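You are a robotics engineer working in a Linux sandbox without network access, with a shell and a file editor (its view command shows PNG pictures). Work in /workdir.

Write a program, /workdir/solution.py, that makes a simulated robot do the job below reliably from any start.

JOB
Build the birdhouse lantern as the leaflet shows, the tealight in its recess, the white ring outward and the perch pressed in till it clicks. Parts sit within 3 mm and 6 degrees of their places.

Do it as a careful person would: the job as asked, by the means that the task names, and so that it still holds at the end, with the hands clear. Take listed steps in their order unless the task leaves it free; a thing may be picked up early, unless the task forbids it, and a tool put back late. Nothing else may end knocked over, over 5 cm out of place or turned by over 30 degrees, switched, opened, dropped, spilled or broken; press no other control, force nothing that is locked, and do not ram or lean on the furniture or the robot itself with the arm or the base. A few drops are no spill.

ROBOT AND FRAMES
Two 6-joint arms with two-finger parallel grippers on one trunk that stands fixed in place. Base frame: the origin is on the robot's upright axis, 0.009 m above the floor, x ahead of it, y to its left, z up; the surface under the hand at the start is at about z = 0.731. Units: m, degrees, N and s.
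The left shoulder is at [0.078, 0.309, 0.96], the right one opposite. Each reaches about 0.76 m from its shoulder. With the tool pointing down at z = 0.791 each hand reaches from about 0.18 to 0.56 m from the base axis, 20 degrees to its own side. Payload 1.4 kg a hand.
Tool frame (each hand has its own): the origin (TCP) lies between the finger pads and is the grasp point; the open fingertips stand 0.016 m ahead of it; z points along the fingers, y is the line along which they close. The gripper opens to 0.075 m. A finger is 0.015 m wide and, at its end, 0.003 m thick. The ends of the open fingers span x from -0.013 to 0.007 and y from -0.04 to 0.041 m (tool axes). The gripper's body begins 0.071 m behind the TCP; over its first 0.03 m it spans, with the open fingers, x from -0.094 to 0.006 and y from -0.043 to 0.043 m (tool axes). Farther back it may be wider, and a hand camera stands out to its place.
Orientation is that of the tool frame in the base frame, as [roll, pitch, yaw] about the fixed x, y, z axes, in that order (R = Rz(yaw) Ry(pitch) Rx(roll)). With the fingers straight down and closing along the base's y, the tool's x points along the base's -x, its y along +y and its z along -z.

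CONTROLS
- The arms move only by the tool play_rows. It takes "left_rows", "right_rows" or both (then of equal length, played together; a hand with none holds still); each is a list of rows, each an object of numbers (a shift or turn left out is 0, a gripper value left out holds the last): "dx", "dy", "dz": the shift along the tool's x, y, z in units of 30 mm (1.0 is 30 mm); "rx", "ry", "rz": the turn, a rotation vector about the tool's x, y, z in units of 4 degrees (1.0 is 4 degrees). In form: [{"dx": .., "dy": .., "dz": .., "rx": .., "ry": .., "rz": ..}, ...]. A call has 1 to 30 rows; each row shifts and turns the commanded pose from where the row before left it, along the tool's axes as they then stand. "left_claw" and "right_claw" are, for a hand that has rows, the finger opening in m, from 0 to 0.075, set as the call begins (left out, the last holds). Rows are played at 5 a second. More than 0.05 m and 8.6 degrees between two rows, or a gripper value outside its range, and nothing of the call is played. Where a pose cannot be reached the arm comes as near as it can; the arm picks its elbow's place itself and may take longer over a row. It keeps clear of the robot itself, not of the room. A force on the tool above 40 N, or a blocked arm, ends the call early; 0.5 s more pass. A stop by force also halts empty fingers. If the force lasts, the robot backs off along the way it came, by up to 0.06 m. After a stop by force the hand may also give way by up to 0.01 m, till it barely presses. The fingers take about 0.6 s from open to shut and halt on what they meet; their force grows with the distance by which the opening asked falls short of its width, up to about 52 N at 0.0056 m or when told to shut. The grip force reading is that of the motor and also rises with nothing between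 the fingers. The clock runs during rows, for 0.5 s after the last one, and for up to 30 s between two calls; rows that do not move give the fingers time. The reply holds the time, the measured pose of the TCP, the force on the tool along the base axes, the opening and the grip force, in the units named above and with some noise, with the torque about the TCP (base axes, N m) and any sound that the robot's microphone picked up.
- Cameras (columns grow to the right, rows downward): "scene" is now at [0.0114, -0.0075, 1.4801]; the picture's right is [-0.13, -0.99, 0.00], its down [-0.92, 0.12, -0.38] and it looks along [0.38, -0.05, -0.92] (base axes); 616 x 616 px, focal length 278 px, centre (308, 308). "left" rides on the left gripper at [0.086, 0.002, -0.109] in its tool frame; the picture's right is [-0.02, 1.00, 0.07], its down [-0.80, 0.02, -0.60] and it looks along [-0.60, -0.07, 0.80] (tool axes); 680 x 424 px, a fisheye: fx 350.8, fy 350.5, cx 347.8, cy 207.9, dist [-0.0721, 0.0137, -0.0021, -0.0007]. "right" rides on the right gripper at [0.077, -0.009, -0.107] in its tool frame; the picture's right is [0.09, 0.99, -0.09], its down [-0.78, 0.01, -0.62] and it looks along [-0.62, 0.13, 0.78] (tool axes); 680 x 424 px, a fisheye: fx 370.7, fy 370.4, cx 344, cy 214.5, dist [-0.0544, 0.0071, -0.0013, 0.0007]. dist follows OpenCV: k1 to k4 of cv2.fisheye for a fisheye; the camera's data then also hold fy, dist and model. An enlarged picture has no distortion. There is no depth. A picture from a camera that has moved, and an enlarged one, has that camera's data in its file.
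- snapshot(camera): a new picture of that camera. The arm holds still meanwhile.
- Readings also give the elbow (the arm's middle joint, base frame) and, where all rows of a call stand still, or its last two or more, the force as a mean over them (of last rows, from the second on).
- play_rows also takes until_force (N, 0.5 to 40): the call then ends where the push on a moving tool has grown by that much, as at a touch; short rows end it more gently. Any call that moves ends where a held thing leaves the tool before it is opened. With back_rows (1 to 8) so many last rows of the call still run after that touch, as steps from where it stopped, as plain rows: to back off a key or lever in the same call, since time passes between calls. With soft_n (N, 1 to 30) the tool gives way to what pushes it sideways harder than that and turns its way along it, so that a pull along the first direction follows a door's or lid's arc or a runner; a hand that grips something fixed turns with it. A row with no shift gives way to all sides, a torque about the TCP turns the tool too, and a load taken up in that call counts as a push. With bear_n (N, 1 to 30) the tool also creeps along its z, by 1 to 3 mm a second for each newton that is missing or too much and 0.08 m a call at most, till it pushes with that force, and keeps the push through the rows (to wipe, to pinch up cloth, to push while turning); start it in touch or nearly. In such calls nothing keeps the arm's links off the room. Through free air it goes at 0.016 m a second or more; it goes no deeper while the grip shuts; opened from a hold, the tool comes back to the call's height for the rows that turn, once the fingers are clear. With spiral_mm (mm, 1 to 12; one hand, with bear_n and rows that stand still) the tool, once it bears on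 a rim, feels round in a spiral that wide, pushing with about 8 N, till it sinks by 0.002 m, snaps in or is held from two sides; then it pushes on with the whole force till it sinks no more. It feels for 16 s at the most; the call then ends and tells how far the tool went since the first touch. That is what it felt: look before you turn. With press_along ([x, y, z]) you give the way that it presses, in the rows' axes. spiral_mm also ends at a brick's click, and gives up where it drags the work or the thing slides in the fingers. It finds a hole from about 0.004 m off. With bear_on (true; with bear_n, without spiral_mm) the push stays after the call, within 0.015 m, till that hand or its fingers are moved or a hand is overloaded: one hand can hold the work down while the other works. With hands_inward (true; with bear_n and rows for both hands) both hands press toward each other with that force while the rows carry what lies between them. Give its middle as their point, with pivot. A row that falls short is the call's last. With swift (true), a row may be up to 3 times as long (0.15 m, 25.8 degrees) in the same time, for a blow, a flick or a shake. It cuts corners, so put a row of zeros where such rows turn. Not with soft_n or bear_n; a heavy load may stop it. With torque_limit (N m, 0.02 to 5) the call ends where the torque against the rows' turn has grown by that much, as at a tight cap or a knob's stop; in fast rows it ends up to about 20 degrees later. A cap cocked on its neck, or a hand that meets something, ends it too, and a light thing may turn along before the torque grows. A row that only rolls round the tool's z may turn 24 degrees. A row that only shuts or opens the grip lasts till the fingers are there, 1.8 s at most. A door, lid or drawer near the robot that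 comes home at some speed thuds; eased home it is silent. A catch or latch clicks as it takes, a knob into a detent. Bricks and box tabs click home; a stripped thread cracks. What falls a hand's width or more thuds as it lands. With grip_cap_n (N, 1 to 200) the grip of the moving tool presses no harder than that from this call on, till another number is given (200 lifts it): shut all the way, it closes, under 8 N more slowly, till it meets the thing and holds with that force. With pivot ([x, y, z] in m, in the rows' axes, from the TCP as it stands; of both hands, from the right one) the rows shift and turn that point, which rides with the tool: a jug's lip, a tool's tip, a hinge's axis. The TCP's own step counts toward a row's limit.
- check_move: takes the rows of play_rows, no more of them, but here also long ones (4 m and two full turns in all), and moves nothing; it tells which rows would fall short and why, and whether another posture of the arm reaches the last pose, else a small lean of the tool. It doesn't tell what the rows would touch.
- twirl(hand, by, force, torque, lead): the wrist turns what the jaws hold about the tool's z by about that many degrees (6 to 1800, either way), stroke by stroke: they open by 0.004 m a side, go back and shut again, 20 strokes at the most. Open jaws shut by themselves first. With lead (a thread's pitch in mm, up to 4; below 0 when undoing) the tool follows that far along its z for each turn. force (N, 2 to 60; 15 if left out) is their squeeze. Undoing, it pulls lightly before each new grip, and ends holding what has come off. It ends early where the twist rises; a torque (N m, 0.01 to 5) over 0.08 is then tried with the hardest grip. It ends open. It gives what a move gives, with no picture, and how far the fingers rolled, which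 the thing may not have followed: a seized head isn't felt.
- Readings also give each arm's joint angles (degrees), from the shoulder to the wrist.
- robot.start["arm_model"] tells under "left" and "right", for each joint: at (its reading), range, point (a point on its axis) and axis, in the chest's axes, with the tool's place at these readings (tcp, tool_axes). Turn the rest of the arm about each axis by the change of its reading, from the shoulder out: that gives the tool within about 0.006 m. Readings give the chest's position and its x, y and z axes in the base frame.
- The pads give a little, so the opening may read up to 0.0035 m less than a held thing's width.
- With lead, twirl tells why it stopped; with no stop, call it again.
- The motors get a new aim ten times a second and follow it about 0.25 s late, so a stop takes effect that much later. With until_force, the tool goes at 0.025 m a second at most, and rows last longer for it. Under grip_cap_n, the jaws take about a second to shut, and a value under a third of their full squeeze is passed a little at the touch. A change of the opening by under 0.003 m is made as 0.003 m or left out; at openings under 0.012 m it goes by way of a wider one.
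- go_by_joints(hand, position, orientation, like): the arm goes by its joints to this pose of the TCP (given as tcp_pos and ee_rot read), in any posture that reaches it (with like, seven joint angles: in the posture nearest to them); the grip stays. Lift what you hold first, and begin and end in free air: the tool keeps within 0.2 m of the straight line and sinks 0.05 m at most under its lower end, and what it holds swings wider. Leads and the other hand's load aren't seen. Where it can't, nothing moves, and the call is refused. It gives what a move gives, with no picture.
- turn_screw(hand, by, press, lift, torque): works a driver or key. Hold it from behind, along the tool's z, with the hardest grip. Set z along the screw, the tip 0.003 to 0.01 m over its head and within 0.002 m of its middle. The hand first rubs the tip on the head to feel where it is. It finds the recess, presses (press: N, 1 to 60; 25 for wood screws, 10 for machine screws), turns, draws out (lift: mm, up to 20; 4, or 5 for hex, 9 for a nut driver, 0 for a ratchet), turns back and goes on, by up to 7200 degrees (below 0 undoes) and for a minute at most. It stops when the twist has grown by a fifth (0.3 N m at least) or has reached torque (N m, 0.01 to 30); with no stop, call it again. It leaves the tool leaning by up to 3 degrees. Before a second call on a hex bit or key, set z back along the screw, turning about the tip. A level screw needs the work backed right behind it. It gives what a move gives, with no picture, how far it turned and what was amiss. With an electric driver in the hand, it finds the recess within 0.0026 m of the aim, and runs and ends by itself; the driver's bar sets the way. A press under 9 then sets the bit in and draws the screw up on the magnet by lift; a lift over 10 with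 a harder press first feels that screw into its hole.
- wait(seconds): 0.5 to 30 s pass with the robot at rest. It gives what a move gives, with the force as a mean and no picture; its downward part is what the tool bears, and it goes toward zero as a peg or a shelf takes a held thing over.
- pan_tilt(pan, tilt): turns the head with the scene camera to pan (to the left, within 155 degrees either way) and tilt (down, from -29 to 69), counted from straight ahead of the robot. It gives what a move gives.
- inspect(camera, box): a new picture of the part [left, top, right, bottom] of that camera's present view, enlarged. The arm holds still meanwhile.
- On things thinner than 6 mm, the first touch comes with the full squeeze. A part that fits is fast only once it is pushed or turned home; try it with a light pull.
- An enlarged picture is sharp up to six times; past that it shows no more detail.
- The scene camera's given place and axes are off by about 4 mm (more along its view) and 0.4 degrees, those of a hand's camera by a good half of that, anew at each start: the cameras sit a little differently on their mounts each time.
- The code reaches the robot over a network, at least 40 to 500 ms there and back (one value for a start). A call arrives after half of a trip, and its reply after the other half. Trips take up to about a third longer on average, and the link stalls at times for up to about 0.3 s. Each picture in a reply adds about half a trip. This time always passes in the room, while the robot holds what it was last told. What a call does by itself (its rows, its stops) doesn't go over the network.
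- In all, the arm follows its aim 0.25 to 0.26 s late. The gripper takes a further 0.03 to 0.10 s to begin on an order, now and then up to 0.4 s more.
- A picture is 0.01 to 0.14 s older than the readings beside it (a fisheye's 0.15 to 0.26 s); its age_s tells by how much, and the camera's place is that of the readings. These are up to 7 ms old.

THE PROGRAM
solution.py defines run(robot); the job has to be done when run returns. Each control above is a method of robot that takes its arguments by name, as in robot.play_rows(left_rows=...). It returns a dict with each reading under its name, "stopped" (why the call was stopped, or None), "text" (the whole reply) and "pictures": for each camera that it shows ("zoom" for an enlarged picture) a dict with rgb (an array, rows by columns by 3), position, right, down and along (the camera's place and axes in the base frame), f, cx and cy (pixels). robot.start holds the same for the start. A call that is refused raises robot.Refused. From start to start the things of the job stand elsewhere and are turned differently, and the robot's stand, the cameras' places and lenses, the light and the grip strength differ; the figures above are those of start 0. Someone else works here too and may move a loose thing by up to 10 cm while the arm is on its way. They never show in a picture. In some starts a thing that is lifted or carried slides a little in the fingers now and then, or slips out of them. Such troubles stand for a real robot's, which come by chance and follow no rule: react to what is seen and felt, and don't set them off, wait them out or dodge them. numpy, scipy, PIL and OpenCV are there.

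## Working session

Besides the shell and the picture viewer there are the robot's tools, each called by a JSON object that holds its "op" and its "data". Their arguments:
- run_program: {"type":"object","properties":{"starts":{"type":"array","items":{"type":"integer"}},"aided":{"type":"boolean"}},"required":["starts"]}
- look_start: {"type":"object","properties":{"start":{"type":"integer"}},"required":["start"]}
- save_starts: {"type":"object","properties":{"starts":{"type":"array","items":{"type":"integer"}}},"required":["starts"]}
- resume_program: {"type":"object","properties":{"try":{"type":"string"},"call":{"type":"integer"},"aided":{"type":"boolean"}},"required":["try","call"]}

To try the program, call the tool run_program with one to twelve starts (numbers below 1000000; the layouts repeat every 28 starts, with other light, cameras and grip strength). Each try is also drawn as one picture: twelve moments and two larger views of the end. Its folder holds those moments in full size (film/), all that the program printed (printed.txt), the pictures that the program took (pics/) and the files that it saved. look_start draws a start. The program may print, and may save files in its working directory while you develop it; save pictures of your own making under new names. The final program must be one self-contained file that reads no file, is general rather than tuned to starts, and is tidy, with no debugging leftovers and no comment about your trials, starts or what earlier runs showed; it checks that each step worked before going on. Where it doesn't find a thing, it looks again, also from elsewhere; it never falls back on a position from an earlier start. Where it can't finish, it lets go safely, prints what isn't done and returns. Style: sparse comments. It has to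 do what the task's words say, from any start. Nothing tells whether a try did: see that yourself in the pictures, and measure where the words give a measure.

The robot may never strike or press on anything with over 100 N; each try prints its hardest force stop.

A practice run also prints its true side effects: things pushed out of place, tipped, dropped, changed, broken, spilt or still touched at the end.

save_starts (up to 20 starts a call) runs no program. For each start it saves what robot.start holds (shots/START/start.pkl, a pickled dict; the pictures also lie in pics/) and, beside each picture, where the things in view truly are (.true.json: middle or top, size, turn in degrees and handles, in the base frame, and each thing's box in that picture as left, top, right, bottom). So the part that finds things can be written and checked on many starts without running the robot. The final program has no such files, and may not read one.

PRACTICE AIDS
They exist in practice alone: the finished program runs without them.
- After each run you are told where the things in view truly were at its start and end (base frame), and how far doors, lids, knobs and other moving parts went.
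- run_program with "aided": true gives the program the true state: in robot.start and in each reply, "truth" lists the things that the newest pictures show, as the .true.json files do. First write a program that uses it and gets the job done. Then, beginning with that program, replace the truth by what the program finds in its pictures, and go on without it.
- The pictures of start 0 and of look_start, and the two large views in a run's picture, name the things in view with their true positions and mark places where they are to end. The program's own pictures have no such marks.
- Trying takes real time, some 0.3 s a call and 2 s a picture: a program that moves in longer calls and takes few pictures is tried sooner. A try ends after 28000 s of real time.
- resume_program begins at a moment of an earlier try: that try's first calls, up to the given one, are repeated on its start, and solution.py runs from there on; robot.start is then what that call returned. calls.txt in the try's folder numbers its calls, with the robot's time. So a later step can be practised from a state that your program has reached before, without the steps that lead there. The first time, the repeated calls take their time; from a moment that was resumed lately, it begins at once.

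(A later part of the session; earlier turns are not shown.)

View /workdir/tmp/a.png

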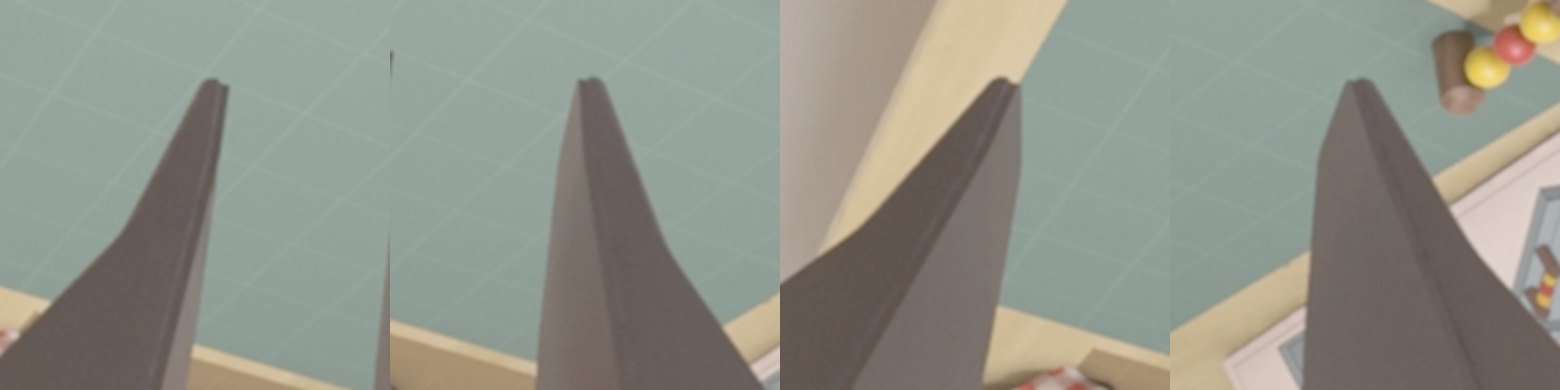

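```bash
cd /workdir && wc -l src/*.py && cat src/i_job.py
```

```text
   272 src/a_core.py
   165 src/b_shape.py
    75 src/c_kit.py
   207 src/d_fit.py
   214 src/e_robot.py
   373 src/f_find.py
   238 src/g_site.py
   601 src/h_plan.py
   636 src/i_job.py
  2781 total


# ---------------------------------------------------------------- the job

ORDER = ("tealight", "post", "low wall", "entrance wall", "gable wall", "perch", "roof", "bird")
TIPS = {"post": [(0, 0, -11)], "low wall": [(-34, 0, 0), (34, 0, 0)], "gable wall": [(-42, 0, 0), (42, 0, 0)],
        "entrance wall": [(-42, 0, 0), (42, 0, 0)], "roof": [(0, -42, 53), (0, 42, 53)], "perch": [(7, 0, 0)]}
PECKS = np.array([(0, 0)] * 4 + [(0, 1), (0, -1), (1, 0), (-1, 0), (0, 0), (0, 0), (0, 2), (0, -2)]) * 0.0006
MOST_SETBACKS, MOST_REPEATS, MOST_DRAGS, MOST_PUSH = 30, 6, 10, 31


def squeeze_for(part):
    return 6 if part.kind == "tealight" else 200


def tips_of(part):
    """The points of a part that go into its place first."""
    return np.array(TIPS.get(part.kind, [(0, 0, 0)])) * part.scale / 1000


def draggable(part):
    return not (part.parent or part.askew or part.kind in ("post", "bird") and lean_of(part.T) < 45 * DEG)


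def sits_in(part):
    miss = gap(part.home, part.seat)
    return norm(miss[:3]) < 0.0026 and norm(miss[3:] * (1, 1, part.kind != "tealight")) < 6 * DEG


class Job:
    def __init__(self, robot):
        self.site = Site(robot)
        self.planner, self.mishaps = Planner(self.site), (Trouble, robot.Refused, ValueError)
        self.order, self.floor, self.front, self.hold = list(ORDER), None, 0, None
        self.drags, self.hunts = collections.Counter(), collections.Counter()

    # ---- where things belong

    def seats(self, kind):
        """The places for parts of that kind, each as the group of its equally good seats."""
        front, (wall,), (roof,) = self.front, self.site.all_of("entrance wall"), self.site.all_of("roof")
        parent = {"perch": wall, "bird": roof}.get(kind, self.floor)
        spots = {
            "tealight": [[(0, 0, 10.5, yaw) for yaw in range(0, 360, 45)]],
            "post": [[(x, y, 16, 180 + 90 * k)] for k, (x, y) in enumerate(SOCKETS)],
            "low wall": [[(x, 0, 16, yaw) for yaw in (90, -90)] for x in (50, -50)],
            "entrance wall": [[(0, 42 * front, 16, 90 + 90 * front)]],
            "gable wall": [[(0, -42 * front, 16, yaw) for yaw in (0, 180)]],
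            "perch": [[(0, -2, 40, 90)]],
            "roof": [[(0, 0, 87.3, yaw) for yaw in (0, 180)]],
            "bird": [[(0, 0, 63.8, 0 if wall.T[:3, 0] @ roof.T[:3, 0] > 0 else 180)]],
        }[kind]
        rolls = pose(R=turn(np.arange(0, 360, 60 if kind == "perch" else 360)[:, None] * DEG * X))
        return [[Part(kind, spot(*place, parent.scale) @ roll, parent.scale, parent) for place in group for roll in rolls]
                for group in spots]

    def house(self):
        return self.site.riders(self.floor)

    def loose(self, kind):
        return [part for part in self.site.all_of(kind) if self.floor not in part.chain]

    def free_seats(self, kind):
        return [group for group in self.seats(kind)
                if all(norm(part.origin - group[0].origin) > 0.01 for part in self.house() if part.kind == kind)]

    def next_plan(self, kind):
        loose, free = self.loose(kind), self.free_seats(kind)
        table = self.planner.plans([p for p in loose if p.held] or [p for p in loose if not p.lost] or loose, free)
        matchings = [[row[k] for row, k in zip(table, order)] for order in itertools.permutations(range(len(free)), len(table))]
        return min(min(matchings, key=lambda plans: sum(min(p.cost, 15) for p in plans)), key=lambda p: p.cost)

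    def rehearse(self, front, limit=np.inf):
        """The cost of the last steps with the entrance on that side of the floor, as far as it is under the limit."""
        self.front, total = front, 0
        before = [(part, part.parent, part.seat) for part in self.site.parts]
        for kind in self.order[3:]:
            if total < limit:
                plan = self.next_plan(kind)
                total += min(plan.cost, STUCK_COST, plan.placing + (8 if draggable(plan.part) else np.inf))
            (part,), seat = self.site.all_of(kind), self.seats(kind)[0][0]
            part.parent, part.seat = seat.parent, seat.seat
        for part, parent, seat in before:
            part.parent, part.seat = parent, seat
        self.front = 0
        return total

    # ---- moving and taking

    def travel(self, arm, T):
        if norm(gap(arm.T, T)) > 0.002:
            if arm.play(self.planner.route(arm, T))["stopped"] or not alike(arm.T, T, 0.03):
                self.planner.snags[arm] += 1
                raise Trouble(f"the {arm.hand} arm met something on its way")
            self.planner.snags[arm] = 0
            arm.aim = nudged(arm.aim, 0.3 * gap(arm.aim, arm.read))

    def make_way(self, arm, focus, stations):
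        """Sends the other hand to where it can watch the focus while this one goes through the stations."""
        self.travel(arm.other, self.planner.lookout(arm.other, focus, np.array([arm.T, *stations])))

    def park(self):
        for arm in sorted(self.site.arms, key=lambda arm: -arm.origin[2]):
            swing, lift = (35, -5) if arm.load else (82, -20)
            self.travel(arm, tool_at(arm.hand, np.array([swing * SIDE[arm.hand], lift, -2 - lift, -20, 0, 0]) * DEG))

    def close_in(self, arm, part):
        """Looks at a part that the arm is about to touch. Any wall in a rack may have come to lean the other way."""
        if part.held:
            seen = self.site.look([part], self.site.arms, False, [part])
        else:
            group = self.site.riders(part.chain[-1])
            seen = self.site.look(group, [arm], True, [p for p in group if p is part or p.kind in WALLS and p.home is None])
            if part.parent and seen.get(part.chain[-1], 1) < LIKELY:
                raise Trouble(f"the {part.chain[-1].kind} is not where it was")
        if seen.get(part, 0) < SEEN:
            self.miss(part, f"the {part.kind} is not where it was")

    def miss(self, part, reason):
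        if part.held:
            self.hunts[part] += 1
        elif part.kind in RESTS:
            part.lose()
        raise Trouble(reason)

    def clasp(self, arm, part, grasps, k, skew):
        """Brings the open fingers round the part and shuts them."""
        def goal(short=0.0):
            T = self.planner.floored(grasps.skewed(part, k, *skew)[0])
            return T @ pose(-Z * short) if held else backed(T, short)

        held, yaw, opening, self.hold = part.held, skew[0], grasps.skewed(part, k, *skew)[1], grasps.T[k]
        if opening < arm.opening:
            arm.grip(opening)
        self.travel(arm, goal(STANDOFF))
        arm.grip(opening)
        planned = goal()
        self.close_in(arm, part)
        in_reach = alike(arm.T, goal(STANDOFF), 0.025) and min(joint_room(arm.hand, goal(d)) for d in (0, 0.025)) > DEG
        if not in_reach or skew[1] and not alike(planned, goal(), 0.006):
            raise Surprise(f"the {part.kind} has shifted")
        arm.move(goal(0.025))
        self.site.look([part], self.site.arms if held else [arm], False)
        arm.steer(goal())
        if abs(yaw) > 6 * DEG:
            arm.grip(0, 7)
        arm.grip(0, squeeze_for(part))
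        if not max(grasps.widths[k] - 0.0045, 0.001) < arm.opening < grasps.widths[k] + 0.004 + 0.03 * abs(yaw):
            self.miss(part, f"the fingers missed the {part.kind}")
        if part.kind in WALLS and not held:
            part.chain[-1].put(skewed(part.chain[-1].T, apply(part.T, grasps.contacts[k]), yaw))

    def take(self, arm, part, grasps, k, skew=(0, 0)):
        self.clasp(arm, part, grasps, k, skew)
        part.lodge(arm, inverse(self.planner.floored(part.T @ self.hold)) @ part.T)
        self.hunts[part] = 0

    def lift(self, arm, part):
        """Raises the part clear of where it stood, also if it hangs lower in the hand than planned."""
        height = part.corners[:, 2].min() + LIFT
        arm.move(shifted(arm.T, Z * LIFT), 0.007)
        for seat, *_ in self.seats(part.kind):
            self.draw_back(arm, seat)
        try:
            self.check_hold(arm)
        finally:
            if (short := height - part.corners[:, 2].min()) > 0.005:
                arm.move(shifted(arm.T, Z * min(short, LIFT)), 0.007)

    def fetch(self, plan):
        """Picks the part up and passes it on as planned. Gives the arm that then holds it."""
        arm, part, grasps = plan.arm, plan.part, plan.grasps
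        self.hold = grasps.T[plan.holds[0]]
        if part.parent is not arm:
            places = [part] if plan.meetings else [part, plan.seat]
            self.make_way(arm, entry_of(plan.seat), [place.T @ self.hold for place in places])
            self.take(arm, part, grasps, plan.holds[0], plan.skew)
            self.lift(arm, part)
        for k, meeting in zip(plan.holds[1:], plan.meetings):
            self.make_way(arm, meeting[:3, 3], [meeting])
            self.travel(arm, meeting)
            self.take(arm.other, part, grasps, k)
            arm.grip(arm.opening + SPARE)
            arm.move(arm.T @ pose(-Z * STANDOFF))
            arm = arm.other
            self.check_hold(arm)
        return arm

    def check_hold(self, arm, setting=()):
        """Finds how the part sits in the hand: by its own camera, or by all of them in a setting of other parts."""
        part = arm.load
        seen = self.site.look([*setting, part], self.site.arms if setting else [arm], bool(setting), [part])
        if seen.get(part, 1) < SEEN or not alike(inverse(part.seat), self.hold, 0.01):
            raise Surprise(f"the {part.kind} does not sit in the hand as planned")

    # ---- rearranging

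    def shove(self, plan):
        """Slides a thing over the bench, gripping a part that stands in it."""
        arm, part, root = plan.arm, plan.part, plan.part.chain[-1]
        grip = inverse(root.T) @ part.T @ plan.grasps.T[plan.holds[0]]
        self.make_way(arm, root.middle, slide_way(root.T, plan.seat.T) @ grip)
        self.clasp(arm, part, plan.grasps, plan.holds[0], plan.skew)
        start = arm.T
        for T in slide_way(root.T, plan.seat.T)[1:] @ inverse(root.T) @ start:
            arm.move(T, 0.003)
        root.put(slide_way(root.T, arm.T @ inverse(start) @ root.T)[-1])
        arm.play([nudged(arm.aim, 0.7 * gap(arm.aim, arm.read))])
        arm.grip(arm.opening + SPARE)
        arm.move(backed(arm.T, STANDOFF))
        self.review()

    def rearrange(self, root, burden, bearable, movable=frozenset()):
        """Shoves a thing to where the coming steps are easier, or first a movable one out of its way. Tells whether it did."""
        if self.drags[root] >= MOST_DRAGS or any(arm.load for arm in self.site.arms) or burden(np.inf) < bearable:
            return False
        if not (plan := self.planner.shove(root, burden, movable)):
            return False
        way = slide_way(root.T, plan.seat.T)
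        if blockers := self.planner.in_way(root, way):
            thing, points = blockers.pop(), apply(way, root.shape.points * root.scale)
            moved = (self.shelve(thing) if thing.kind == "roof"
                     else self.rearrange(thing, lambda _: STUCK_COST * (thing.distance(points).min() < 0.018), 1))
            return moved or self.rearrange(root, burden, bearable, movable - {thing})
        self.drags[root] += 1
        self.planner.goals.append(plan.seat.T)
        self.shove(plan)
        return True

    def shelve(self, roof):
        """Lays the roof on the post rack, if that is empty and in reach. Tells whether it did."""
        (rack,) = self.site.all_of("post rack")
        seats = [Part("roof", spot(x, y, 16, yaw, rack.scale), rack.scale, rack)
                 for x, y, yaw in grid((0, -15, 15), (0, -15, 15), (0, 180))]
        with self.site.without({rack}):
            seats = list(itertools.compress(seats, self.planner.roomy(roof, np.array([seat.T for seat in seats]))))
        if self.loose("post") or not seats or not np.isfinite((plan := self.planner.plans([roof], [seats])[0][0]).cost):
            return False
        self.carry_out(plan)
        return True

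    def set_down(self, arm, place):
        part = arm.load
        self.make_way(arm, place.origin, [place.T @ self.hold])
        self.travel(arm, shifted(place.T, Z * HOVER) @ inverse(part.seat))
        self.check_hold(arm, [self.floor])
        self.release(arm, place)
        self.close_in(arm, part)

    def release(self, arm, place):
        arm.steer(shifted(place.T, Z * 0.006) @ inverse(arm.load.seat))
        arm.move(shifted(place.T, -Z * 0.002) @ inverse(arm.load.seat), 0.002)
        arm.load.lodge(place.parent, place.seat)
        arm.grip(arm.opening + SPARE)
        arm.move(backed(arm.T, STANDOFF))

    def lay_aside(self, arm):
        """Lays the arm's load on the bench however it hangs in the fingers."""
        part, place = arm.load, self.planner.free_place(arm)
        above = shifted(place.T, Z * HOVER) @ inverse(part.seat)
        self.make_way(arm, place.origin, [above])
        self.travel(arm, shifted(above, Z * 0.02))
        if arm.move(shifted(above, Z * (0.006 - HOVER)), 0.004, until_force=12)["stopped"]:
            place = part.at(shifted(part.T, Z * 0.002))
        self.release(arm, place)
        part.lose()

    def drag(self, arm, part, T, shift, force):
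        """Slides a part over the bench with the shut fingers, which press down with that force."""
        start = part.middle
        self.make_way(arm, part.middle, [T, swept(arm.hand, T, shift)])
        arm.grip(0)
        self.travel(arm, shifted(T, Z * HOVER))
        for height in (0.008, 0.002):
            self.close_in(arm, part)
            arm.steer(shifted(T, part.middle - start + Z * height))
        lead = lead_for(arm.hand, arm.read, -force * Z) - np.r_[Z, 0 * Z] * 0.003
        arm.play(nudged(arm.aim, np.linspace(0.2, 1, 5)[:, None] * lead))
        arm.play(swept(arm.hand, arm.aim, np.linspace(0, 1, 30)[:, None] * shift))
        arm.play(nudged(arm.aim, np.linspace(0.2, 1, 5)[:, None] * gap(arm.aim, shifted(arm.read, Z * HOVER))))
        part.lodge(None, shifted(part.seat, shift))
        self.review()

    def bring_nearer(self, plan):
        """Slides the part to where it is easier to take. Tells whether there was such a place."""
        part, planner = plan.part, self.planner
        if not draggable(part) or plan.cost <= plan.placing + DRAG_COST + 1 or self.drags[part] >= MOST_DRAGS:
            return False
        home, grasps, rather_on_top = part.seat, Grasps(part), part.kind == "tealight" or self.drags[part] % 2 == 1

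        def after(shift, cost):
            part.seat = shifted(home, shift)
            result, part.seat = cost(), home
            return result + 10 * norm(shift)

        def picking():
            return min(planner.picks(arm, part, grasps)[0].min() for arm in self.site.arms)
< truncated lines 309-329 >
...0.7 * norm(shift))[:8]:
            cost, arm, T, force = self.planner.drag(rack, shift, self.drags[rack] < MOST_DRAGS)
            if np.isfinite(cost):
                self.drags[rack] += 1
                self.drag(arm, rack, T, shift, force)
                return True
        return False

    # ---- putting in

    def aim_for(self, seat):
        """Sets a wall's seat between the grooves as the posts truly stand."""
        if seat.kind in WALLS:
            posts = [part for part in self.house() if part.kind == "post"]
            grooves = np.concatenate([post.place([(0.008, 0, 0.08), (0, 0.008, 0.08)]) for post in posts])
            a, b = (grooves[norm(grooves - tip).argmin()] for tip in apply(seat.T, tips_of(seat)))
            seat.put(upright((a + b) / 2 - Z * depth_of(seat), np.arctan2(*(b - a)[1::-1])))

    def watch(self, arm, seat, touching=False):
        """Looks at the house and the held part. Gives how far the part's tips are from their places.

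        The perch is mostly hidden at its hole, so it counts as firm in the hand.
        """
        part, firm = arm.load, seat.kind == "perch"
        seen = self.site.look([*self.house(), part], self.site.arms, not touching, [] if firm else [part], touching)
        self.aim_for(seat)
        misses = apply(part.T, tips_of(part)) - apply(seat.T, tips_of(part))
        self.site.reckon()
        if max(seen.pop(part, 0), firm) < SEEN:
            self.miss(part, f"the {part.kind} is not to be seen in the hand")
        if max(seen.values(), default=0) < SEEN:
            raise Trouble("the house is not where it was")
        if not alike(inverse(part.seat), self.hold, 0.013):
            raise Surprise(f"the {part.kind} has slid in the hand")
        return misses

    def peck(self, arm, seat):
        """Lines the held part up with its place and sets it a little way in, again and again till it goes.

        Small misses correct the aim. Large ones come from sliding off after the touch, so they hardly count.
        """
        part, depth, way = arm.load, depth_of(seat), way_out(seat)
        across = 2 * np.array([np.cross(Z, way), Z]) if part.kind == "perch" else seat.T[:3, :2].T
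        dip, drift = min(0.007, 0.8 * depth), np.zeros(3)
        for offset in PECKS:
            aside, tips = offset @ across - drift, apply(part.seat, tips_of(part))
            arm.steer(tool_for(part, seat, depth + 0.005), tips)
            self.watch(arm, seat)
            arm.steer(shifted(tool_for(part, seat, depth + 0.0015), aside), tips, 0.0003, 6)
            inside = shifted(tool_for(part, seat, depth - dip), aside)
            for _ in range(2):
                if met := arm.move(inside, 0.0012, until_force=7)["stopped"]:
                    arm.ease(*unit(across))
                    arm.move(shifted(arm.T, -way * 0.002), 0.001)
                misses = self.watch(arm, seat, True)
                sunk = depth - (misses @ way).max()
                if sunk > 0.4 * dip:
                    return
                slip = np.cross(way, np.cross(misses.mean(0), way))
                drift = 0.8 * drift + 0.5 * slip * np.exp(-(norm(slip) / 0.0022) ** 2)
                if met or sunk < 0.001:
                    break
                inside = shifted(arm.T, way * (sunk - dip))
            arm.move(shifted(arm.T, way * 0.005), 0.003)
        raise Trouble(f"the {part.kind} does not go in")

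    def lower(self, arm, seat, slide):
        """Takes the part down into its place in stages, easing it sideways where it binds."""
        part, depth = arm.load, depth_of(seat)
        self.make_way(arm, entry_of(seat), [tool_for(part, seat, height) for height in (0, depth + HOVER)])
        self.travel(arm, tool_for(part, seat, depth + HOVER))
        self.watch(arm, seat)
        self.peck(arm, seat)
        for height in np.arange(depth - 0.02, slide + 0.008, -0.022):
            arm.ease(seat.T[:3, 1])
            arm.move(tool_for(part, seat, height), 0.005, until_force=9)
        for _ in range(5):
            arm.move(tool_for(part, seat, slide - 0.0005), 0.003, until_force=9)
            if self.watch(arm, seat, True)[:, 2].max() < slide + 0.0025:
                return
            arm.ease(seat.T[:3, 0], seat.T[:3, 1])
        raise Trouble(f"the {part.kind} sticks")

    def centre_roof(self, arm):
        """Nothing guides the roof along its ridge, so the open hand round it or the bird slides it to the middle.

        The scene camera tells the roof's direction well, and the height at which it rests gives its distance.
        """
        (roof,), opening = self.site.all_of("roof"), arm.opening
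        for _ in range(8):
            self.site.look(self.house(), [], True, [roof])
            ridge, sight = self.floor.T[:3, 1], roof.middle - self.site.head.origin
            roof.put(shifted(roof.T, sight * (roof.home[2, 3] - roof.seat[2, 3]) / sight[2]))
            off = (roof.origin - self.floor.origin) @ ridge
            if not 0.0011 < abs(off) < 0.012:
                break
            arm.grip(0)
            arm.steer(shifted(arm.T, -off * ridge), within=0.0003)
            arm.grip(opening)

    def back_up(self, arm, seat):
        """Sets the arm's shut fingers against the gable wall, right behind the perch. Gives their place on it."""
        (wall,), way = self.site.all_of("gable wall"), way_out(seat)
        cost, T = self.planner.backing(arm, seat, [*self.site.things, arm.other])
        if not np.isfinite(cost):
            raise Trouble("the house can't be held from behind")
        back = Body(inverse(wall.T) @ T, wall)
        arm.grip(0)
        self.travel(arm, shifted(back.T, -way * HOVER))
        self.watch(arm.other, seat)
        arm.steer(shifted(back.T, -way * 0.0015))
        return back

    def squeeze(self, arm, seat, back):
        """Lets both hands push harder and harder along the perch's line. Tells whether it clicked."""
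        arms, ways = (arm, arm.other), np.outer((-1, 1), way_out(seat))
        for step in range(30):
            if step % 3 == 2:
                self.watch(arm, seat, True)
            errors = np.array([gap(arm.T, tool_for(arm.load, seat, 0)), gap(arm.other.T, back.T)])
            errors[:, :3] -= ways * (errors[:, :3] * ways).sum() / 2
            reply = arm.play(*([nudged(a.aim, 0.7 * error + lead_for(a.hand, a.read, 1.8 * way))]
                               for a, error, way in zip(arms, errors, ways)))
            if "click" in reply["text"] or "snap" in reply["text"]:
                return True
            if reply["stopped"] or (arm.force - arm.other.force) @ ways[1] > 2 * MOST_PUSH:
                break
        return False

    def press(self, arm, seat):
        """Pushes the perch home while the other hand backs the house."""
        part, depth, way = arm.load, depth_of(seat), way_out(seat)
        shown = shifted(tool_for(part, seat, depth + HOVER), Z * SHOWN)
        self.make_way(arm, (shown @ part.seat)[:3, 3], [shown])
        self.travel(arm, shown)
        self.check_hold(arm, self.house())
        self.travel(arm, tool_for(part, seat, depth + HOVER))
        back = self.back_up(arm.other, seat)
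        try:
            self.peck(arm, seat)
            clicked = self.squeeze(arm, seat, back)
        finally:
            arm.play(*(nudged(a.aim, np.linspace(0.1, 1, 10)[:, None] * gap(a.aim, a.read)) for a in (arm, arm.other)))
            arm.other.move(shifted(arm.other.T, -way * HOVER))
        if not clicked:
            raise Trouble("the perch did not click")

    def draw_back(self, arm, seat):
        """Takes a held part that is at its place out of it again."""
        if arm.load:
            way, step = way_out(seat), gap(arm.load.T, drawn_out(seat, depth_of(seat) + HOVER))[:3]
            if step @ way > 0 and norm(np.cross(step, way)) < 0.02:
                arm.move(shifted(arm.T, way * (step @ way)), 0.006)

    def put_in(self, arm, seat, slide):
        part = arm.load
        try:
            if part.kind == "perch":
                self.press(arm, seat)
            else:
                self.lower(arm, seat, slide)
        except Trouble:
            self.draw_back(arm, seat)
            raise
        part.lodge(seat.parent, seat.seat, seat.seat)
        arm.grip(arm.opening + SPARE - 0.003)
        if part.kind in ("roof", "bird"):
            self.centre_roof(arm)
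        arm.move(backed(arm.T, 0.035))
        for again in (False, True):
            if again:
                part.seat = seat.seat
                self.make_way(arm.other, part.middle, [])
            seen = self.site.look(self.house(), self.site.arms, again, [part])
            if part.kind == "perch" or seen.get(part, 0) > SEEN and all(map(sits_in, part.chain[:-1])):
                return
        self.miss(part, f"the {part.kind} did not stay in its place")

    # ---- searching

    def surveys(self, first):
        """The given survey, then those that the hands' cameras make from above the bench."""
        yield first
        for arm in [arm for arm in self.site.arms if not arm.load]:
            for swing in (20, -15, -50):
                with contextlib.suppress(Trouble):
                    self.travel(arm, tool_at(arm.hand, np.array([swing * SIDE[arm.hand], 22, -8, -14, 0, 0]) * DEG))
                    yield from self.site.glance(arm)
            self.park()

    def hunt(self, part, scene):
        """Searches for a lost part, first in the scene camera's survey. Each search in a row is more thorough."""
        enough = LIKELY + 0.12 * self.hunts[part]
        self.hunts[part] += 1
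        found, traces = [(FOUND, None)], Traces(self.site, scene, part.kind) if part.haunts else None
        for survey in self.surveys(scene):
            survey.traces = traces
            for batch in survey.sightings(part):
                found = best_first(found + batch)
                if found[0][0] > enough:
                    return found[0][1]
        return found[0][1]

    def review(self):
        """Backs off and finds out how things stand."""
        for arm in self.site.arms:
            if not arm.load and arm.squeezing and arm.opening > 0.001:
                arm.grip(arm.opening + 0.012)
        self.park()
        scene = self.site.recheck()
        for part in [part for part in self.site.parts if part.lost]:
            if (self.hunts[part] < 2 or part.kind == self.undone()[0]) and (match := self.hunt(part, scene)):
                part.lodge(match.parent, match.seat)
                part.askew, part.signs = match.askew, match.signs
                scene.blockers.append(part)

    # ---- the course of the work

    def step(self, kind):
        """Does the next thing that gets a part of this kind nearer to its place."""
        for arm in self.site.arms:
            if arm.load and arm.load.kind != kind and not (arm.load.kind == "roof" and self.shelve(arm.load)):
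                self.lay_aside(arm)
                raise Trouble(f"the {kind} has to go in first")
        if all(part.lost for part in self.loose(kind)):
            raise Trouble(f"the {kind} is not to be found")
        rack = next((part.parent for part in self.loose(kind) if part.parent and not part.held), None)
        burden = functools.partial(self.planner.burden, rack, kind)
        movable = {self.floor, *self.loose("roof")} if kind in WALLS else set()
        if rack and self.rearrange(rack, burden, 18 if self.drags[rack] else 8, movable):
            return
        if kind in WALLS[1:] and not self.front:
            if self.rearrange(self.floor, lambda limit: min(self.rehearse(front, limit) for front in (1, -1)), 24):
                return
            self.front = min((1, -1), key=self.rehearse)
        plan = self.next_plan(kind)
        if self.bring_nearer(plan):
            return
        if not np.isfinite(plan.cost) or plan.part.held and self.hunts[plan.part] > 2:
            if plan.part.held:
                self.lay_aside(plan.part.parent)
            elif not plan.part.parent:
                plan.part.lose()
            raise Trouble(f"there is no way to take the {kind} to its place")
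        self.carry_out(plan)

    def carry_out(self, plan):
        try:
            arm = self.fetch(plan)
            if self.floor in plan.seat.chain:
                self.put_in(arm, plan.seat, plan.slide)
                self.planner.flops.clear()
            else:
                self.set_down(arm, plan.seat)
        except Trouble as trouble:
            if not isinstance(trouble, Surprise):
                self.planner.flops.append(self.hold)
            raise

    def undone(self):
        return [kind for kind in self.order if not self.floor or self.loose(kind)]

    def prepare(self):
        """The two high walls are one step. One that is hard to reach goes first, while the other can still move the rack."""
        self.park()
        self.site.find_kit()
        self.floor = self.site.parts[0]
        self.order[3:5] = sorted(ORDER[3:5], key=lambda kind: -max(self.planner.strain(*self.site.all_of(kind)), 16))
        for arm in self.site.arms:
            self.site.calibrate(arm)

    def build(self):
        setbacks, sure = collections.Counter(), not any(part.lost for part in self.site.parts)
        while self.undone() or not sure:
            try:
                if sure:
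                    self.step(self.undone()[0])
                    sure = bool(self.undone())
                else:
                    self.review()
                    sure = True
            except self.mishaps as mishap:
                print("Setback:", mishap)
                setbacks[str(mishap)] += 1
                if setbacks[str(mishap)] > MOST_REPEATS or setbacks.total() > MOST_SETBACKS:
                    raise
                sure = isinstance(mishap, Surprise)

    def tidy(self):
        """Puts back the racks that had to be emptied away from their places."""
        for rack in [thing for thing in self.drags if thing.kind.endswith("rack")]:
            while self.planner.astray(rack):
                if self.drags[rack] > MOST_DRAGS + 2 or not self.put_back(rack):
                    raise Trouble(f"the {rack.kind} can't be put back")
                self.build()

    def stand_down(self):
        """Empties the hands and takes them clear of the bench."""
        for arm in self.site.arms:
            with contextlib.suppress(*self.mishaps):
                if arm.load:
                    self.lay_aside(arm)
                elif arm.squeezing:
                    arm.grip(arm.opening + 0.012)
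        with contextlib.suppress(*self.mishaps):
            self.park()


def run(robot):
    job = Job(robot)
    try:
        job.prepare()
        job.build()
        job.tidy()
    except job.mishaps as mishap:
        print("Giving up:", mishap)
    finally:
        job.stand_down()
    print("Not in place: " + ", ".join(job.undone()) if job.undone() else "The lantern is built.")
```

```bash
cd /workdir && sed -n 1,330p src/h_plan.py
```

```text
# ---------------------------------------------------------------- grasps

def around(a, b, step):
    return [a * np.cos(t) + b * np.sin(t) for t in np.arange(0, 360, step) * DEG]


def mirrored(*holds):
    return [((side * x, side * y, z), *rest) for (x, y, z), *rest in holds for side in ((1, -1) if x or y else (1,))]


def edgewise(x, width, heights):
    return (X, -X), mirrored(*(((x, 0, z), width, 1, 12) for z in heights))


# closing axes, and for each: the point of contact, the width there, how far the fingertips pass it (mm), and a cost
GABLE_FACES = ((Y, -Y), mirrored(((0, 0, 106), 4, 10, 0), ((0, 0, 12), 4, 10, 0.5), ((16, 0, 98), 4, 9, 0.3),
                                 ((31, 0, 91), 4, 9, 0.8), ((32, 0, 60), 4, 9, 0.5), ((32, 0, 20), 4, 9, 0.7)))
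HOLDS = {
    "tealight": [(around(X, Y, 15), [((0, 0, 13), 38, 5, 0), ((0, 0, 15.5), 38, 5, 0.1), ((0, 0, 18), 38, 5, 0.3)])],
    "post": [(around(X, Y, 90), [((0, 0, 70), 20, 10, 0), ((0, 0, 56), 20, 6, 0.2), ((0, 0, 38), 20, 6, 0.5),
                                 ((0, 0, 12), 20, 6, 0.5)])],
    "low wall": [((Y, -Y), mirrored(((0, 0, 70), 4, 9, 0), ((0, 0, 11), 4, 10, 0.5), ((14, 0, 72), 4, 8, 0.3),
                                    ((25, 0, 72), 4, 8, 0.8), ((26, 0, 40), 4, 8, 0.5), ((25, 0, 12), 4, 8, 0.7))),
                 edgewise(25.3, 21.8, (50, 54))],
    "gable wall": [GABLE_FACES, edgewise(29.2, 29.6, (70, 74))],
    "entrance wall": [GABLE_FACES, edgewise(28, 32, (70, 74))],
    "perch": [((Y, -Y), [((-32, 0, 0), 15, 5, 0)])],
    "roof": [((X, -X), mirrored(((0, 0, 69), 16, 8, 0), ((0, 38, 69), 16, 8, 2.5))),
             *((unit([(0.7 * side, 0, 1), (-0.7 * side, 0, -1)]), [((66 * side, 0, 9.7), 4.6, 8, 7)]) for side in (1, -1))],
    "bird": [((Y, -Y), [((3, 0, 29), 13, 8, 0), ((11, 0, 40), 13, 7, 0.5), ((-19, 0, 29), 13, 7, 0.8)]),
             (unit([(0.4, 0, 1), (-0.4, 0, -1)]), [((-16, 0, 27), 15, 4.5, 3)]),
             (unit([(1, 0, -1.2), (-1, 0, 1.2)]), [((5.4, 0, 27.6), 22, 4.5, 2)]), ((X, -X), [((0, 0, 6.5), 13, 4.5, 3)])],
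}
SPARE, STANDOFF, HOVER, SHOWN, LIFT, MOST_RAISE = 0.016, 0.045, 0.022, 0.1, 0.025, 0.0032
# how deep each part goes into its place (mm), and how far it may slide home by itself (m)
DEPTHS = {"tealight": 5.5, "post": 11, "perch": 7, "roof": 14, "bird": 10.4} | dict.fromkeys(WALLS, 80)
SLIDES = {"tealight": (0.0015, 0.003), "roof": (0.002,), "bird": (0.001,)} | dict.fromkeys(WALLS, (0, 0.01, 0.02, 0.03))


class Grasps:
    """The ways to hold a part: tool poses in its frame, with their points of contact, widths and costs.

    The last one is the present grasp of a part that is held. Those like the flops, which failed, are shunned.
    """

    def __init__(self, part, flops=()):
        turns, points = zip(*((np.column_stack([np.cross(y, z), y, z]), point) for axes, points in HOLDS[part.kind]
                              for y in axes for z in [np.eye(3)[abs(y).argmin()]] for point in points))
        turns = (np.array(turns)[:, None] @ turn(np.arange(0, 360, 10)[:, None] * DEG * Y)).reshape(-1, 3, 3)
        contacts, widths, reach, costs = (np.repeat(np.array(column, float), 36, 0) for column in zip(*points))
        contacts, widths = contacts * part.scale / 1000, widths * part.scale / 1000
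        T = pose(contacts + turns[..., 2] * (reach[:, None] / 1000 - FINGERTIP) + turns[..., 0] * 0.002, turns)
        openings = widths + np.where((part.kind in WALLS) & (widths > 0.01), 0.009, SPARE)
        middles, radii = hand_balls(openings)
        gaps = (part.at(np.eye(4)).distance(apply(T, middles)) - radii).min(1)
        k = np.flatnonzero(gaps > np.where(costs >= 2, 0.001, 0.003))
        k = np.r_[k, k[-1]]
        self.T, self.contacts, self.widths, self.openings, self.costs = T[k], contacts[k], widths[k], openings[k], costs[k]
        if part.held:
            self.T[-1], self.openings[-1] = inverse(part.seat), part.parent.opening + SPARE
            self.contacts[-1] = apply(self.T[-1], Z * 0.008)
        self.shunned = np.zeros(len(k))
        for flop in flops:
            self.shunned += 1.5 * np.exp(-norm(gap(self.T, flop) / np.repeat([0.012, 25 * DEG], 3)) ** 2)

    def skewed(self, part, k, yaw, lean):
        """Tool poses and openings for grasps that turn the part about their contacts and lean it about its foot."""
        T = skewed(part.T @ pose(R=turn(X * lean)) @ self.T[k], apply(part.T, self.contacts[k]), yaw)
        return T, np.minimum(self.openings[k] + 0.057 * abs(yaw) + 2 * abs(lean) * self.contacts[k, 2], WIDE_OPEN)

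    def clashes(self, first, second):
        """The cost of two hands on the part at once, for each pair of these grasps."""
        i, j = np.meshgrid(first, second, indexing="ij")
        across = inverse(self.T[first])[:, None] @ self.T[second]
        cost = np.where((across[..., 2, 2] < 0.3) & (norm(self.contacts[i] - self.contacts[j]) > 0.018), 0.0, np.inf)
        for T, own, other in ((across, i, j), (inverse(across), j, i)):
            k = np.isfinite(cost)
            middles, radii = hand_balls(self.openings[other[k]])
            points, half = apply(T[k], middles), self.openings[own[k], None, None] * Y / 2
            gaps = [part.distance(points - side * half, 0.06) for part, side in zip(hand_parts(0), (1, -1, 0))]
            cost[k] += shortfall((np.min(gaps, 0) - radii).min(1), 0.004, 0.016)
        return cost

    def chains(self, first, last, changes, limit):
        """Promising sequences of grasps with their costs, given the costs of starting and of ending with each."""
        if not changes:
            return [((first + last).min(), [(first + last).argmin()])]
        if first.min() + last.min() >= limit:
            return []
        a, b = (cheapest(costs, 60 // changes ** 2) for costs in (first, last + self.costs))
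        if changes == 1:
            stages, cost = (a, b), first[a, None] + self.clashes(a, b)
        else:
            m = np.arange(0, len(self.T) - 1, 2)
            stages, between = (a, m, b), (self.costs + self.shunned)[m]
            cost = (first[a, None] + self.clashes(a, m) + between)[..., None] + self.clashes(m, b)
        cost = cost + (last + self.costs)[b]
        order = np.argsort(cost, axis=None)[np.arange(1, 30) ** 2 // 3 % cost.size]
        return [(cost.flat[k], [stage[i] for stage, i in zip(stages, np.unravel_index(k, cost.shape))]) for k in order]


@functools.cache
def plain_grasps(kind, scale):
    return Grasps(Part(kind, np.eye(4), scale))


def cheapest(costs, count):
    return np.argsort(costs)[:min(np.isfinite(costs).sum(), count)]


def alike(A, B, within):
    """Whether two poses agree that closely, with a degree counting as a millimetre."""
    return norm(gap(A, B).reshape(2, 3) * [[1], [0.001 / DEG]]).max() < within


def backed(T, distance):
    """The tool drawn back from T along its fingers and upward."""
    return shifted(T, unit(Z - 1.5 * T[..., :3, 2]) * distance)


def shortfall(value, least, enough):
    """A cost that rises from 0 to 1 as the value falls from enough to least, and is endless below that."""
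    return np.where(value < least, np.inf, np.clip((enough - value) / (enough - least), 0, 1) ** 2)


def posture_cost(hand, T):
    room = joint_room(hand, T)
    cost, k = 1.5 * shortfall(room, 3 * DEG, 20 * DEG) + 3 * shortfall(room, 3 * DEG, 10 * DEG), room > 0
    cost[k] += shortfall(own_room(hand, T[k]), 0.004, 0.03)
    return cost


def way_out(seat):
    return -seat.T[:3, 0] if seat.kind == "perch" else Z


def drawn_out(seat, distance):
    """The pose of a part that is this far short of its seat."""
    return shifted(seat.T, way_out(seat) * distance)


def depth_of(part):
    return DEPTHS[part.kind] * part.scale / 1000


def entry_of(seat):
    """The point where a part passes into its place."""
    return drawn_out(seat, depth_of(seat) + 0.005)[:3, 3]


def tool_for(part, seat, distance):
    """The pose of the tool that holds the part this far short of its seat."""
    return drawn_out(seat, distance) @ inverse(part.seat)


def skewed(T, centre, angle):
    return pose(centre, turn(Z * angle)) @ shifted(T, -centre)


def swept(hand, T, shift, sag=0.0):
    """The tool T with its fingertips shifted over the bench. It turns as the arm swings and steepens as it comes nearer."""
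    tip = apply(T, Z * FINGERTIP)
    a, b = ((point - arm_base(hand)) * (1, 1, 0) for point in (tip, tip + shift))
    R = turn(np.cross(unit(a), unit(b))) @ turn(np.cross(Z, unit(a)) * (4 * (norm(a) - norm(b)) - sag)[..., None])
    return pose(tip + shift, R) @ shifted(T, -tip)


def slide_way(A, B):
    """Poses of a thing that slides over the bench from A to B."""
    return nudged(A, np.linspace(0, 1, 5)[:, None] * gap(A, B) * (1, 1, 0, 0, 0, 1))


def attitudes(heading, dip, roll):
    return Rotation.from_euler("ZYZ", np.c_[heading, 90 + dip, roll], degrees=True).as_matrix()


# ---------------------------------------------------------------- plans and routes

HANDOVER_COST, RELAY_COST, DRAG_COST, SHOVE_COST, ASTRAY_COST, STUCK_COST = 3.5, 2.5, 2.5, 3, 8, 40
RELAYED = ("tealight", "perch", "roof")
# the moves from its first place that are tried for a thing: lengths (mm), steps between their directions, and turns (degrees)
SHOVES = {"post rack": ((20, 40), 30, (9,)), "wall rack": ((20, 40, 90), 30, (10, 21, 45)), "floor": ((40, 80), 45, (22,))}
MOST_RACK_SHIFT, MOST_RACK_TURN = 0.044, 26 * DEG


@dataclasses.dataclass
class Plan:
    """How a part gets to a seat: the arm that picks it up, the grasps in turn, and where it changes hands."""

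    cost: float
    part: Part
    grasps: Grasps = None
    arm: Arm = None
    holds: tuple = ()
    meetings: tuple = ()
    skew: tuple = (0, 0)
    seat: Part = None
    slide: float = 0.0
    placing: float = 0.0


class Planner:
    def __init__(self, site):
        self.site, self.flops, self.goals, self.snags = site, [], [], collections.Counter()

    def gaps(self, arm, T, opening, things):
        """The free space around each ball of the arm with its tool at T, and the balls' radii."""
        (middles, radii), (limbs, girths) = hand_balls(opening), limb_balls(arm.hand, T)
        points, radii = np.concatenate([apply(T, middles), limbs[:, 3:]], 1), np.r_[radii, girths[3:]]
        return self.distance(points, things) - radii, radii

    def distance(self, points, things):
        found = points[..., 2] - self.site.level
        for thing in (*things, *self.site.clutter):
            found = np.minimum(found, thing.distance(points))
        return found

    def cost(self, arm, stations, opening, things):
        """The cost of each way of taking the tool through the stations: endless if out of reach or blocked."""
        cost = np.max([posture_cost(arm.hand, T) for T in stations], 0)
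        crowding, opening = np.zeros(len(cost)), np.broadcast_to(opening, len(cost))
        for T in stations:
            k = np.flatnonzero(np.isfinite(cost + crowding))
            if len(k):
                gaps, radii = self.gaps(arm, T[k], opening[k], things)
                crowding[k] = np.maximum(crowding[k], 0.7 * shortfall(gaps[:, radii < 0.005].min(1), 0.0003, 0.004)
                                         + 2.5 * shortfall(gaps[:, radii > 0.005].min(1), 0.004, 0.03))
        return cost + crowding

    def floored(self, T):
        """The tool at T, raised a little if its fingertips would meet the bench."""
        height = apply(T, FINGERTIPS)[..., 2].min(-1) - self.site.level
        return shifted(T, np.clip(0.0014 - height, 0, MOST_RAISE)[..., None] * Z)

    def approach(self, T):
        """The stations of a tool that picks something up at T, or sets it down there."""
        return [self.floored(T), backed(T, 0.02), backed(T, STANDOFF), shifted(T, Z * LIFT)]

    def skews(self, part):
        """The turns and leans that the shutting fingers may give a part, with their costs. A rack turns along."""
        most, rate = {"tealight": (0, 0), "bird": (20, 0.6), "post": (15, 0.3)}.get(part.kind, (30, 0.3))
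        yaws, leans = np.arange(-most, most + 1, 5) * DEG, [0]
        if part.home is not None:
            yaws = [0]
        elif part.parent:
            turned = gap(self.site.first_places[part.parent].T, part.parent.T)[5]
            yaws = yaws[(yaws == 0) | (abs(turned + yaws) < MOST_RACK_TURN)]
            if part.kind in WALLS:
                leans += [side * SLOT_PLAY - part.T[2, 1] for side in (1, -1)]
        return sorted((abs(yaw) / DEG * rate + 8 * abs(lean), (yaw, lean)) for yaw in yaws for lean in leans)

    def picks(self, arm, part, grasps):
        """For each grasp, the cost of picking the part up with it, and the skew that brings it into reach."""
        costs, skews = np.full(len(grasps.T), np.inf), np.zeros((len(grasps.T), 2))
        if part.held:
            costs[-1] = 0 if part.parent is arm else np.inf
            return costs, skews
        for extra, skew in self.skews(part):
            k = np.flatnonzero((costs > extra) & (extra < costs.min() + 4))
            T, openings = grasps.skewed(part, k, *skew)
            cost = extra + self.cost(arm, self.approach(T), openings, self.site.standing)
            better = cost < costs[k]
            costs[k[better]], skews[k[better]] = cost[better], skew
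        return costs + grasps.costs + grasps.shunned, skews

    def places(self, arm, seats, grasps, things):
        """For each grasp, the cost of putting the part in the best of the seats, that seat, and how far it slides."""
        ways, perch = list(itertools.product(seats, SLIDES.get(seats[0].kind, (0,)))), seats[0].kind == "perch"
        costs = np.full((len(ways), len(grasps.T)), np.inf)
        for cost, (seat, slide) in zip(costs, ways):
            k = np.flatnonzero(costs.min(0) > 60 * slide + 0.3)
            T, above = (drawn_out(seat, d) @ grasps.T[k] for d in (slide, depth_of(seat) + HOVER))
            sight = unit(apply(T, arm.lens.seat[:3, 3]) - seat.origin)
            stations = [T, above, backed(T, 0.035)] + [shifted(above, Z * SHOWN)] * perch
            cost[k] = (self.cost(arm, stations, grasps.openings[k] - 0.004, things) + 60 * slide + 0.6 * (1 + T[:, 2, 2])
                       + (1.5 * (sight @ way_out(seat) < 0.3) if perch else shortfall(norm(sight[:, :2]), -0.1, 0.35)))
        if perch and np.isfinite(costs.min()):
            way, k = np.unravel_index(costs.argmin(), costs.shape)
            costs += self.backing(arm.other, seats[0], [*things, arm.at(ways[way][0].T @ grasps.T[k])])[0]
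        return costs.min(0) + grasps.shunned, [ways[k] for k in costs.argmin(0)]

    def touches(self, arm, R, points, way, things):
        """Poses that set the shut fingertips on the points in these attitudes to push that way, with their costs."""
        tips = apply(pose(R=R), FINGERTIPS)
        T = pose(points - tips[np.arange(len(R)), (tips @ way).argmax(1)], R)
        stations = [shifted(T, -way * d) for d in (0.004, HOVER)]
        return self.cost(arm, stations, 0, things) + 0.7 * shortfall(R[:, :, 2] @ way, 0.1, 1) ** 0.5, T

    def backing(self, arm, seat, things):
        """The cost and the pose of setting the shut fingers against the house right behind the perch."""
        R = attitudes(*grid(range(0, 360, 10), range(5, 81, 10), range(0, 360, 20)).T)
        costs, T = self.touches(arm, R[R[:, :, 2] @ way_out(seat) > 0.1], seat.place((0.088, 0, 0)), way_out(seat), things)
        return costs.min(), T[costs.argmin()]

    def handover(self, giver, grasps, first, second):
        """The cost of handing the part from one grasp to the other, and the giving tool's pose for it."""
        taker, across = giver.other, inverse(grasps.T[first]) @ grasps.T[second]
        T = meeting_poses(giver.hand)
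        cost = posture_cost(giver.hand, T) + posture_cost(taker.hand, T @ across)
        cost[apply(T @ across, -WRIST_TO_TCP)[:, 1] * SIDE[taker.hand] < 0.07] = np.inf
        T = T[cheapest(cost, 12)]
        cost = sum(self.cost(arm, [tool, tool @ pose(-Z * STANDOFF)], grasps.openings[k], self.site.standing)
                   for arm, tool, k in ((giver, T, first), (taker, T @ across, second)))
        return (cost.min(), T[cost.argmin()]) if len(T) else (np.inf, None)

    def roomy(self, part, poses):
        """For each pose, whether the part would lie over the bench and clear of all else."""
        points = apply(poses, part.shape.bulk * part.scale)
        free = self.site.on_bench(points[:, ::5]).all(1)
        for thing in self.site.things + self.site.clutter:
            if thing is not part:
                free[free] = thing.distance(points[free]).min(1) > 0.013
        return free

    def relay(self, part, grasps, picks, places):
        """The plan to set the part down where it can best be taken anew, with the cost of its whole way."""
        things, rest = [t for t in self.site.things if t is not part], resting(part.kind, part.scale)[0]
        x, y, yaw = grid(np.arange(0.26, 0.57, 0.05), np.arange(-0.4, 0.41, 0.05), np.arange(0, 360, 30) * DEG).T
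        spots = pose(np.c_[x, y, 0 * x + self.site.level], turn(yaw[:, None] * Z)) @ rest
        spots = spots[self.roomy(part, spots)]
        middles, radii = hand_balls(grasps.openings)
        heights = (apply(rest @ grasps.T, middles)[..., 2] - radii).min(1)

        def visits(ways, drop=0.0):
            """For each spot, the cheapest of these grasps there: its cost, its arm and its number."""
            blocked, above = np.where(heights + drop < -MOST_RAISE, np.inf, 0), shifted(spots, Z * drop)
            options = [(costs[k], arm, k) for arm, costs in ways.items() for k in cheapest(costs + blocked, 5)]
            table = np.array([np.full(len(spots), np.inf)] + [
```

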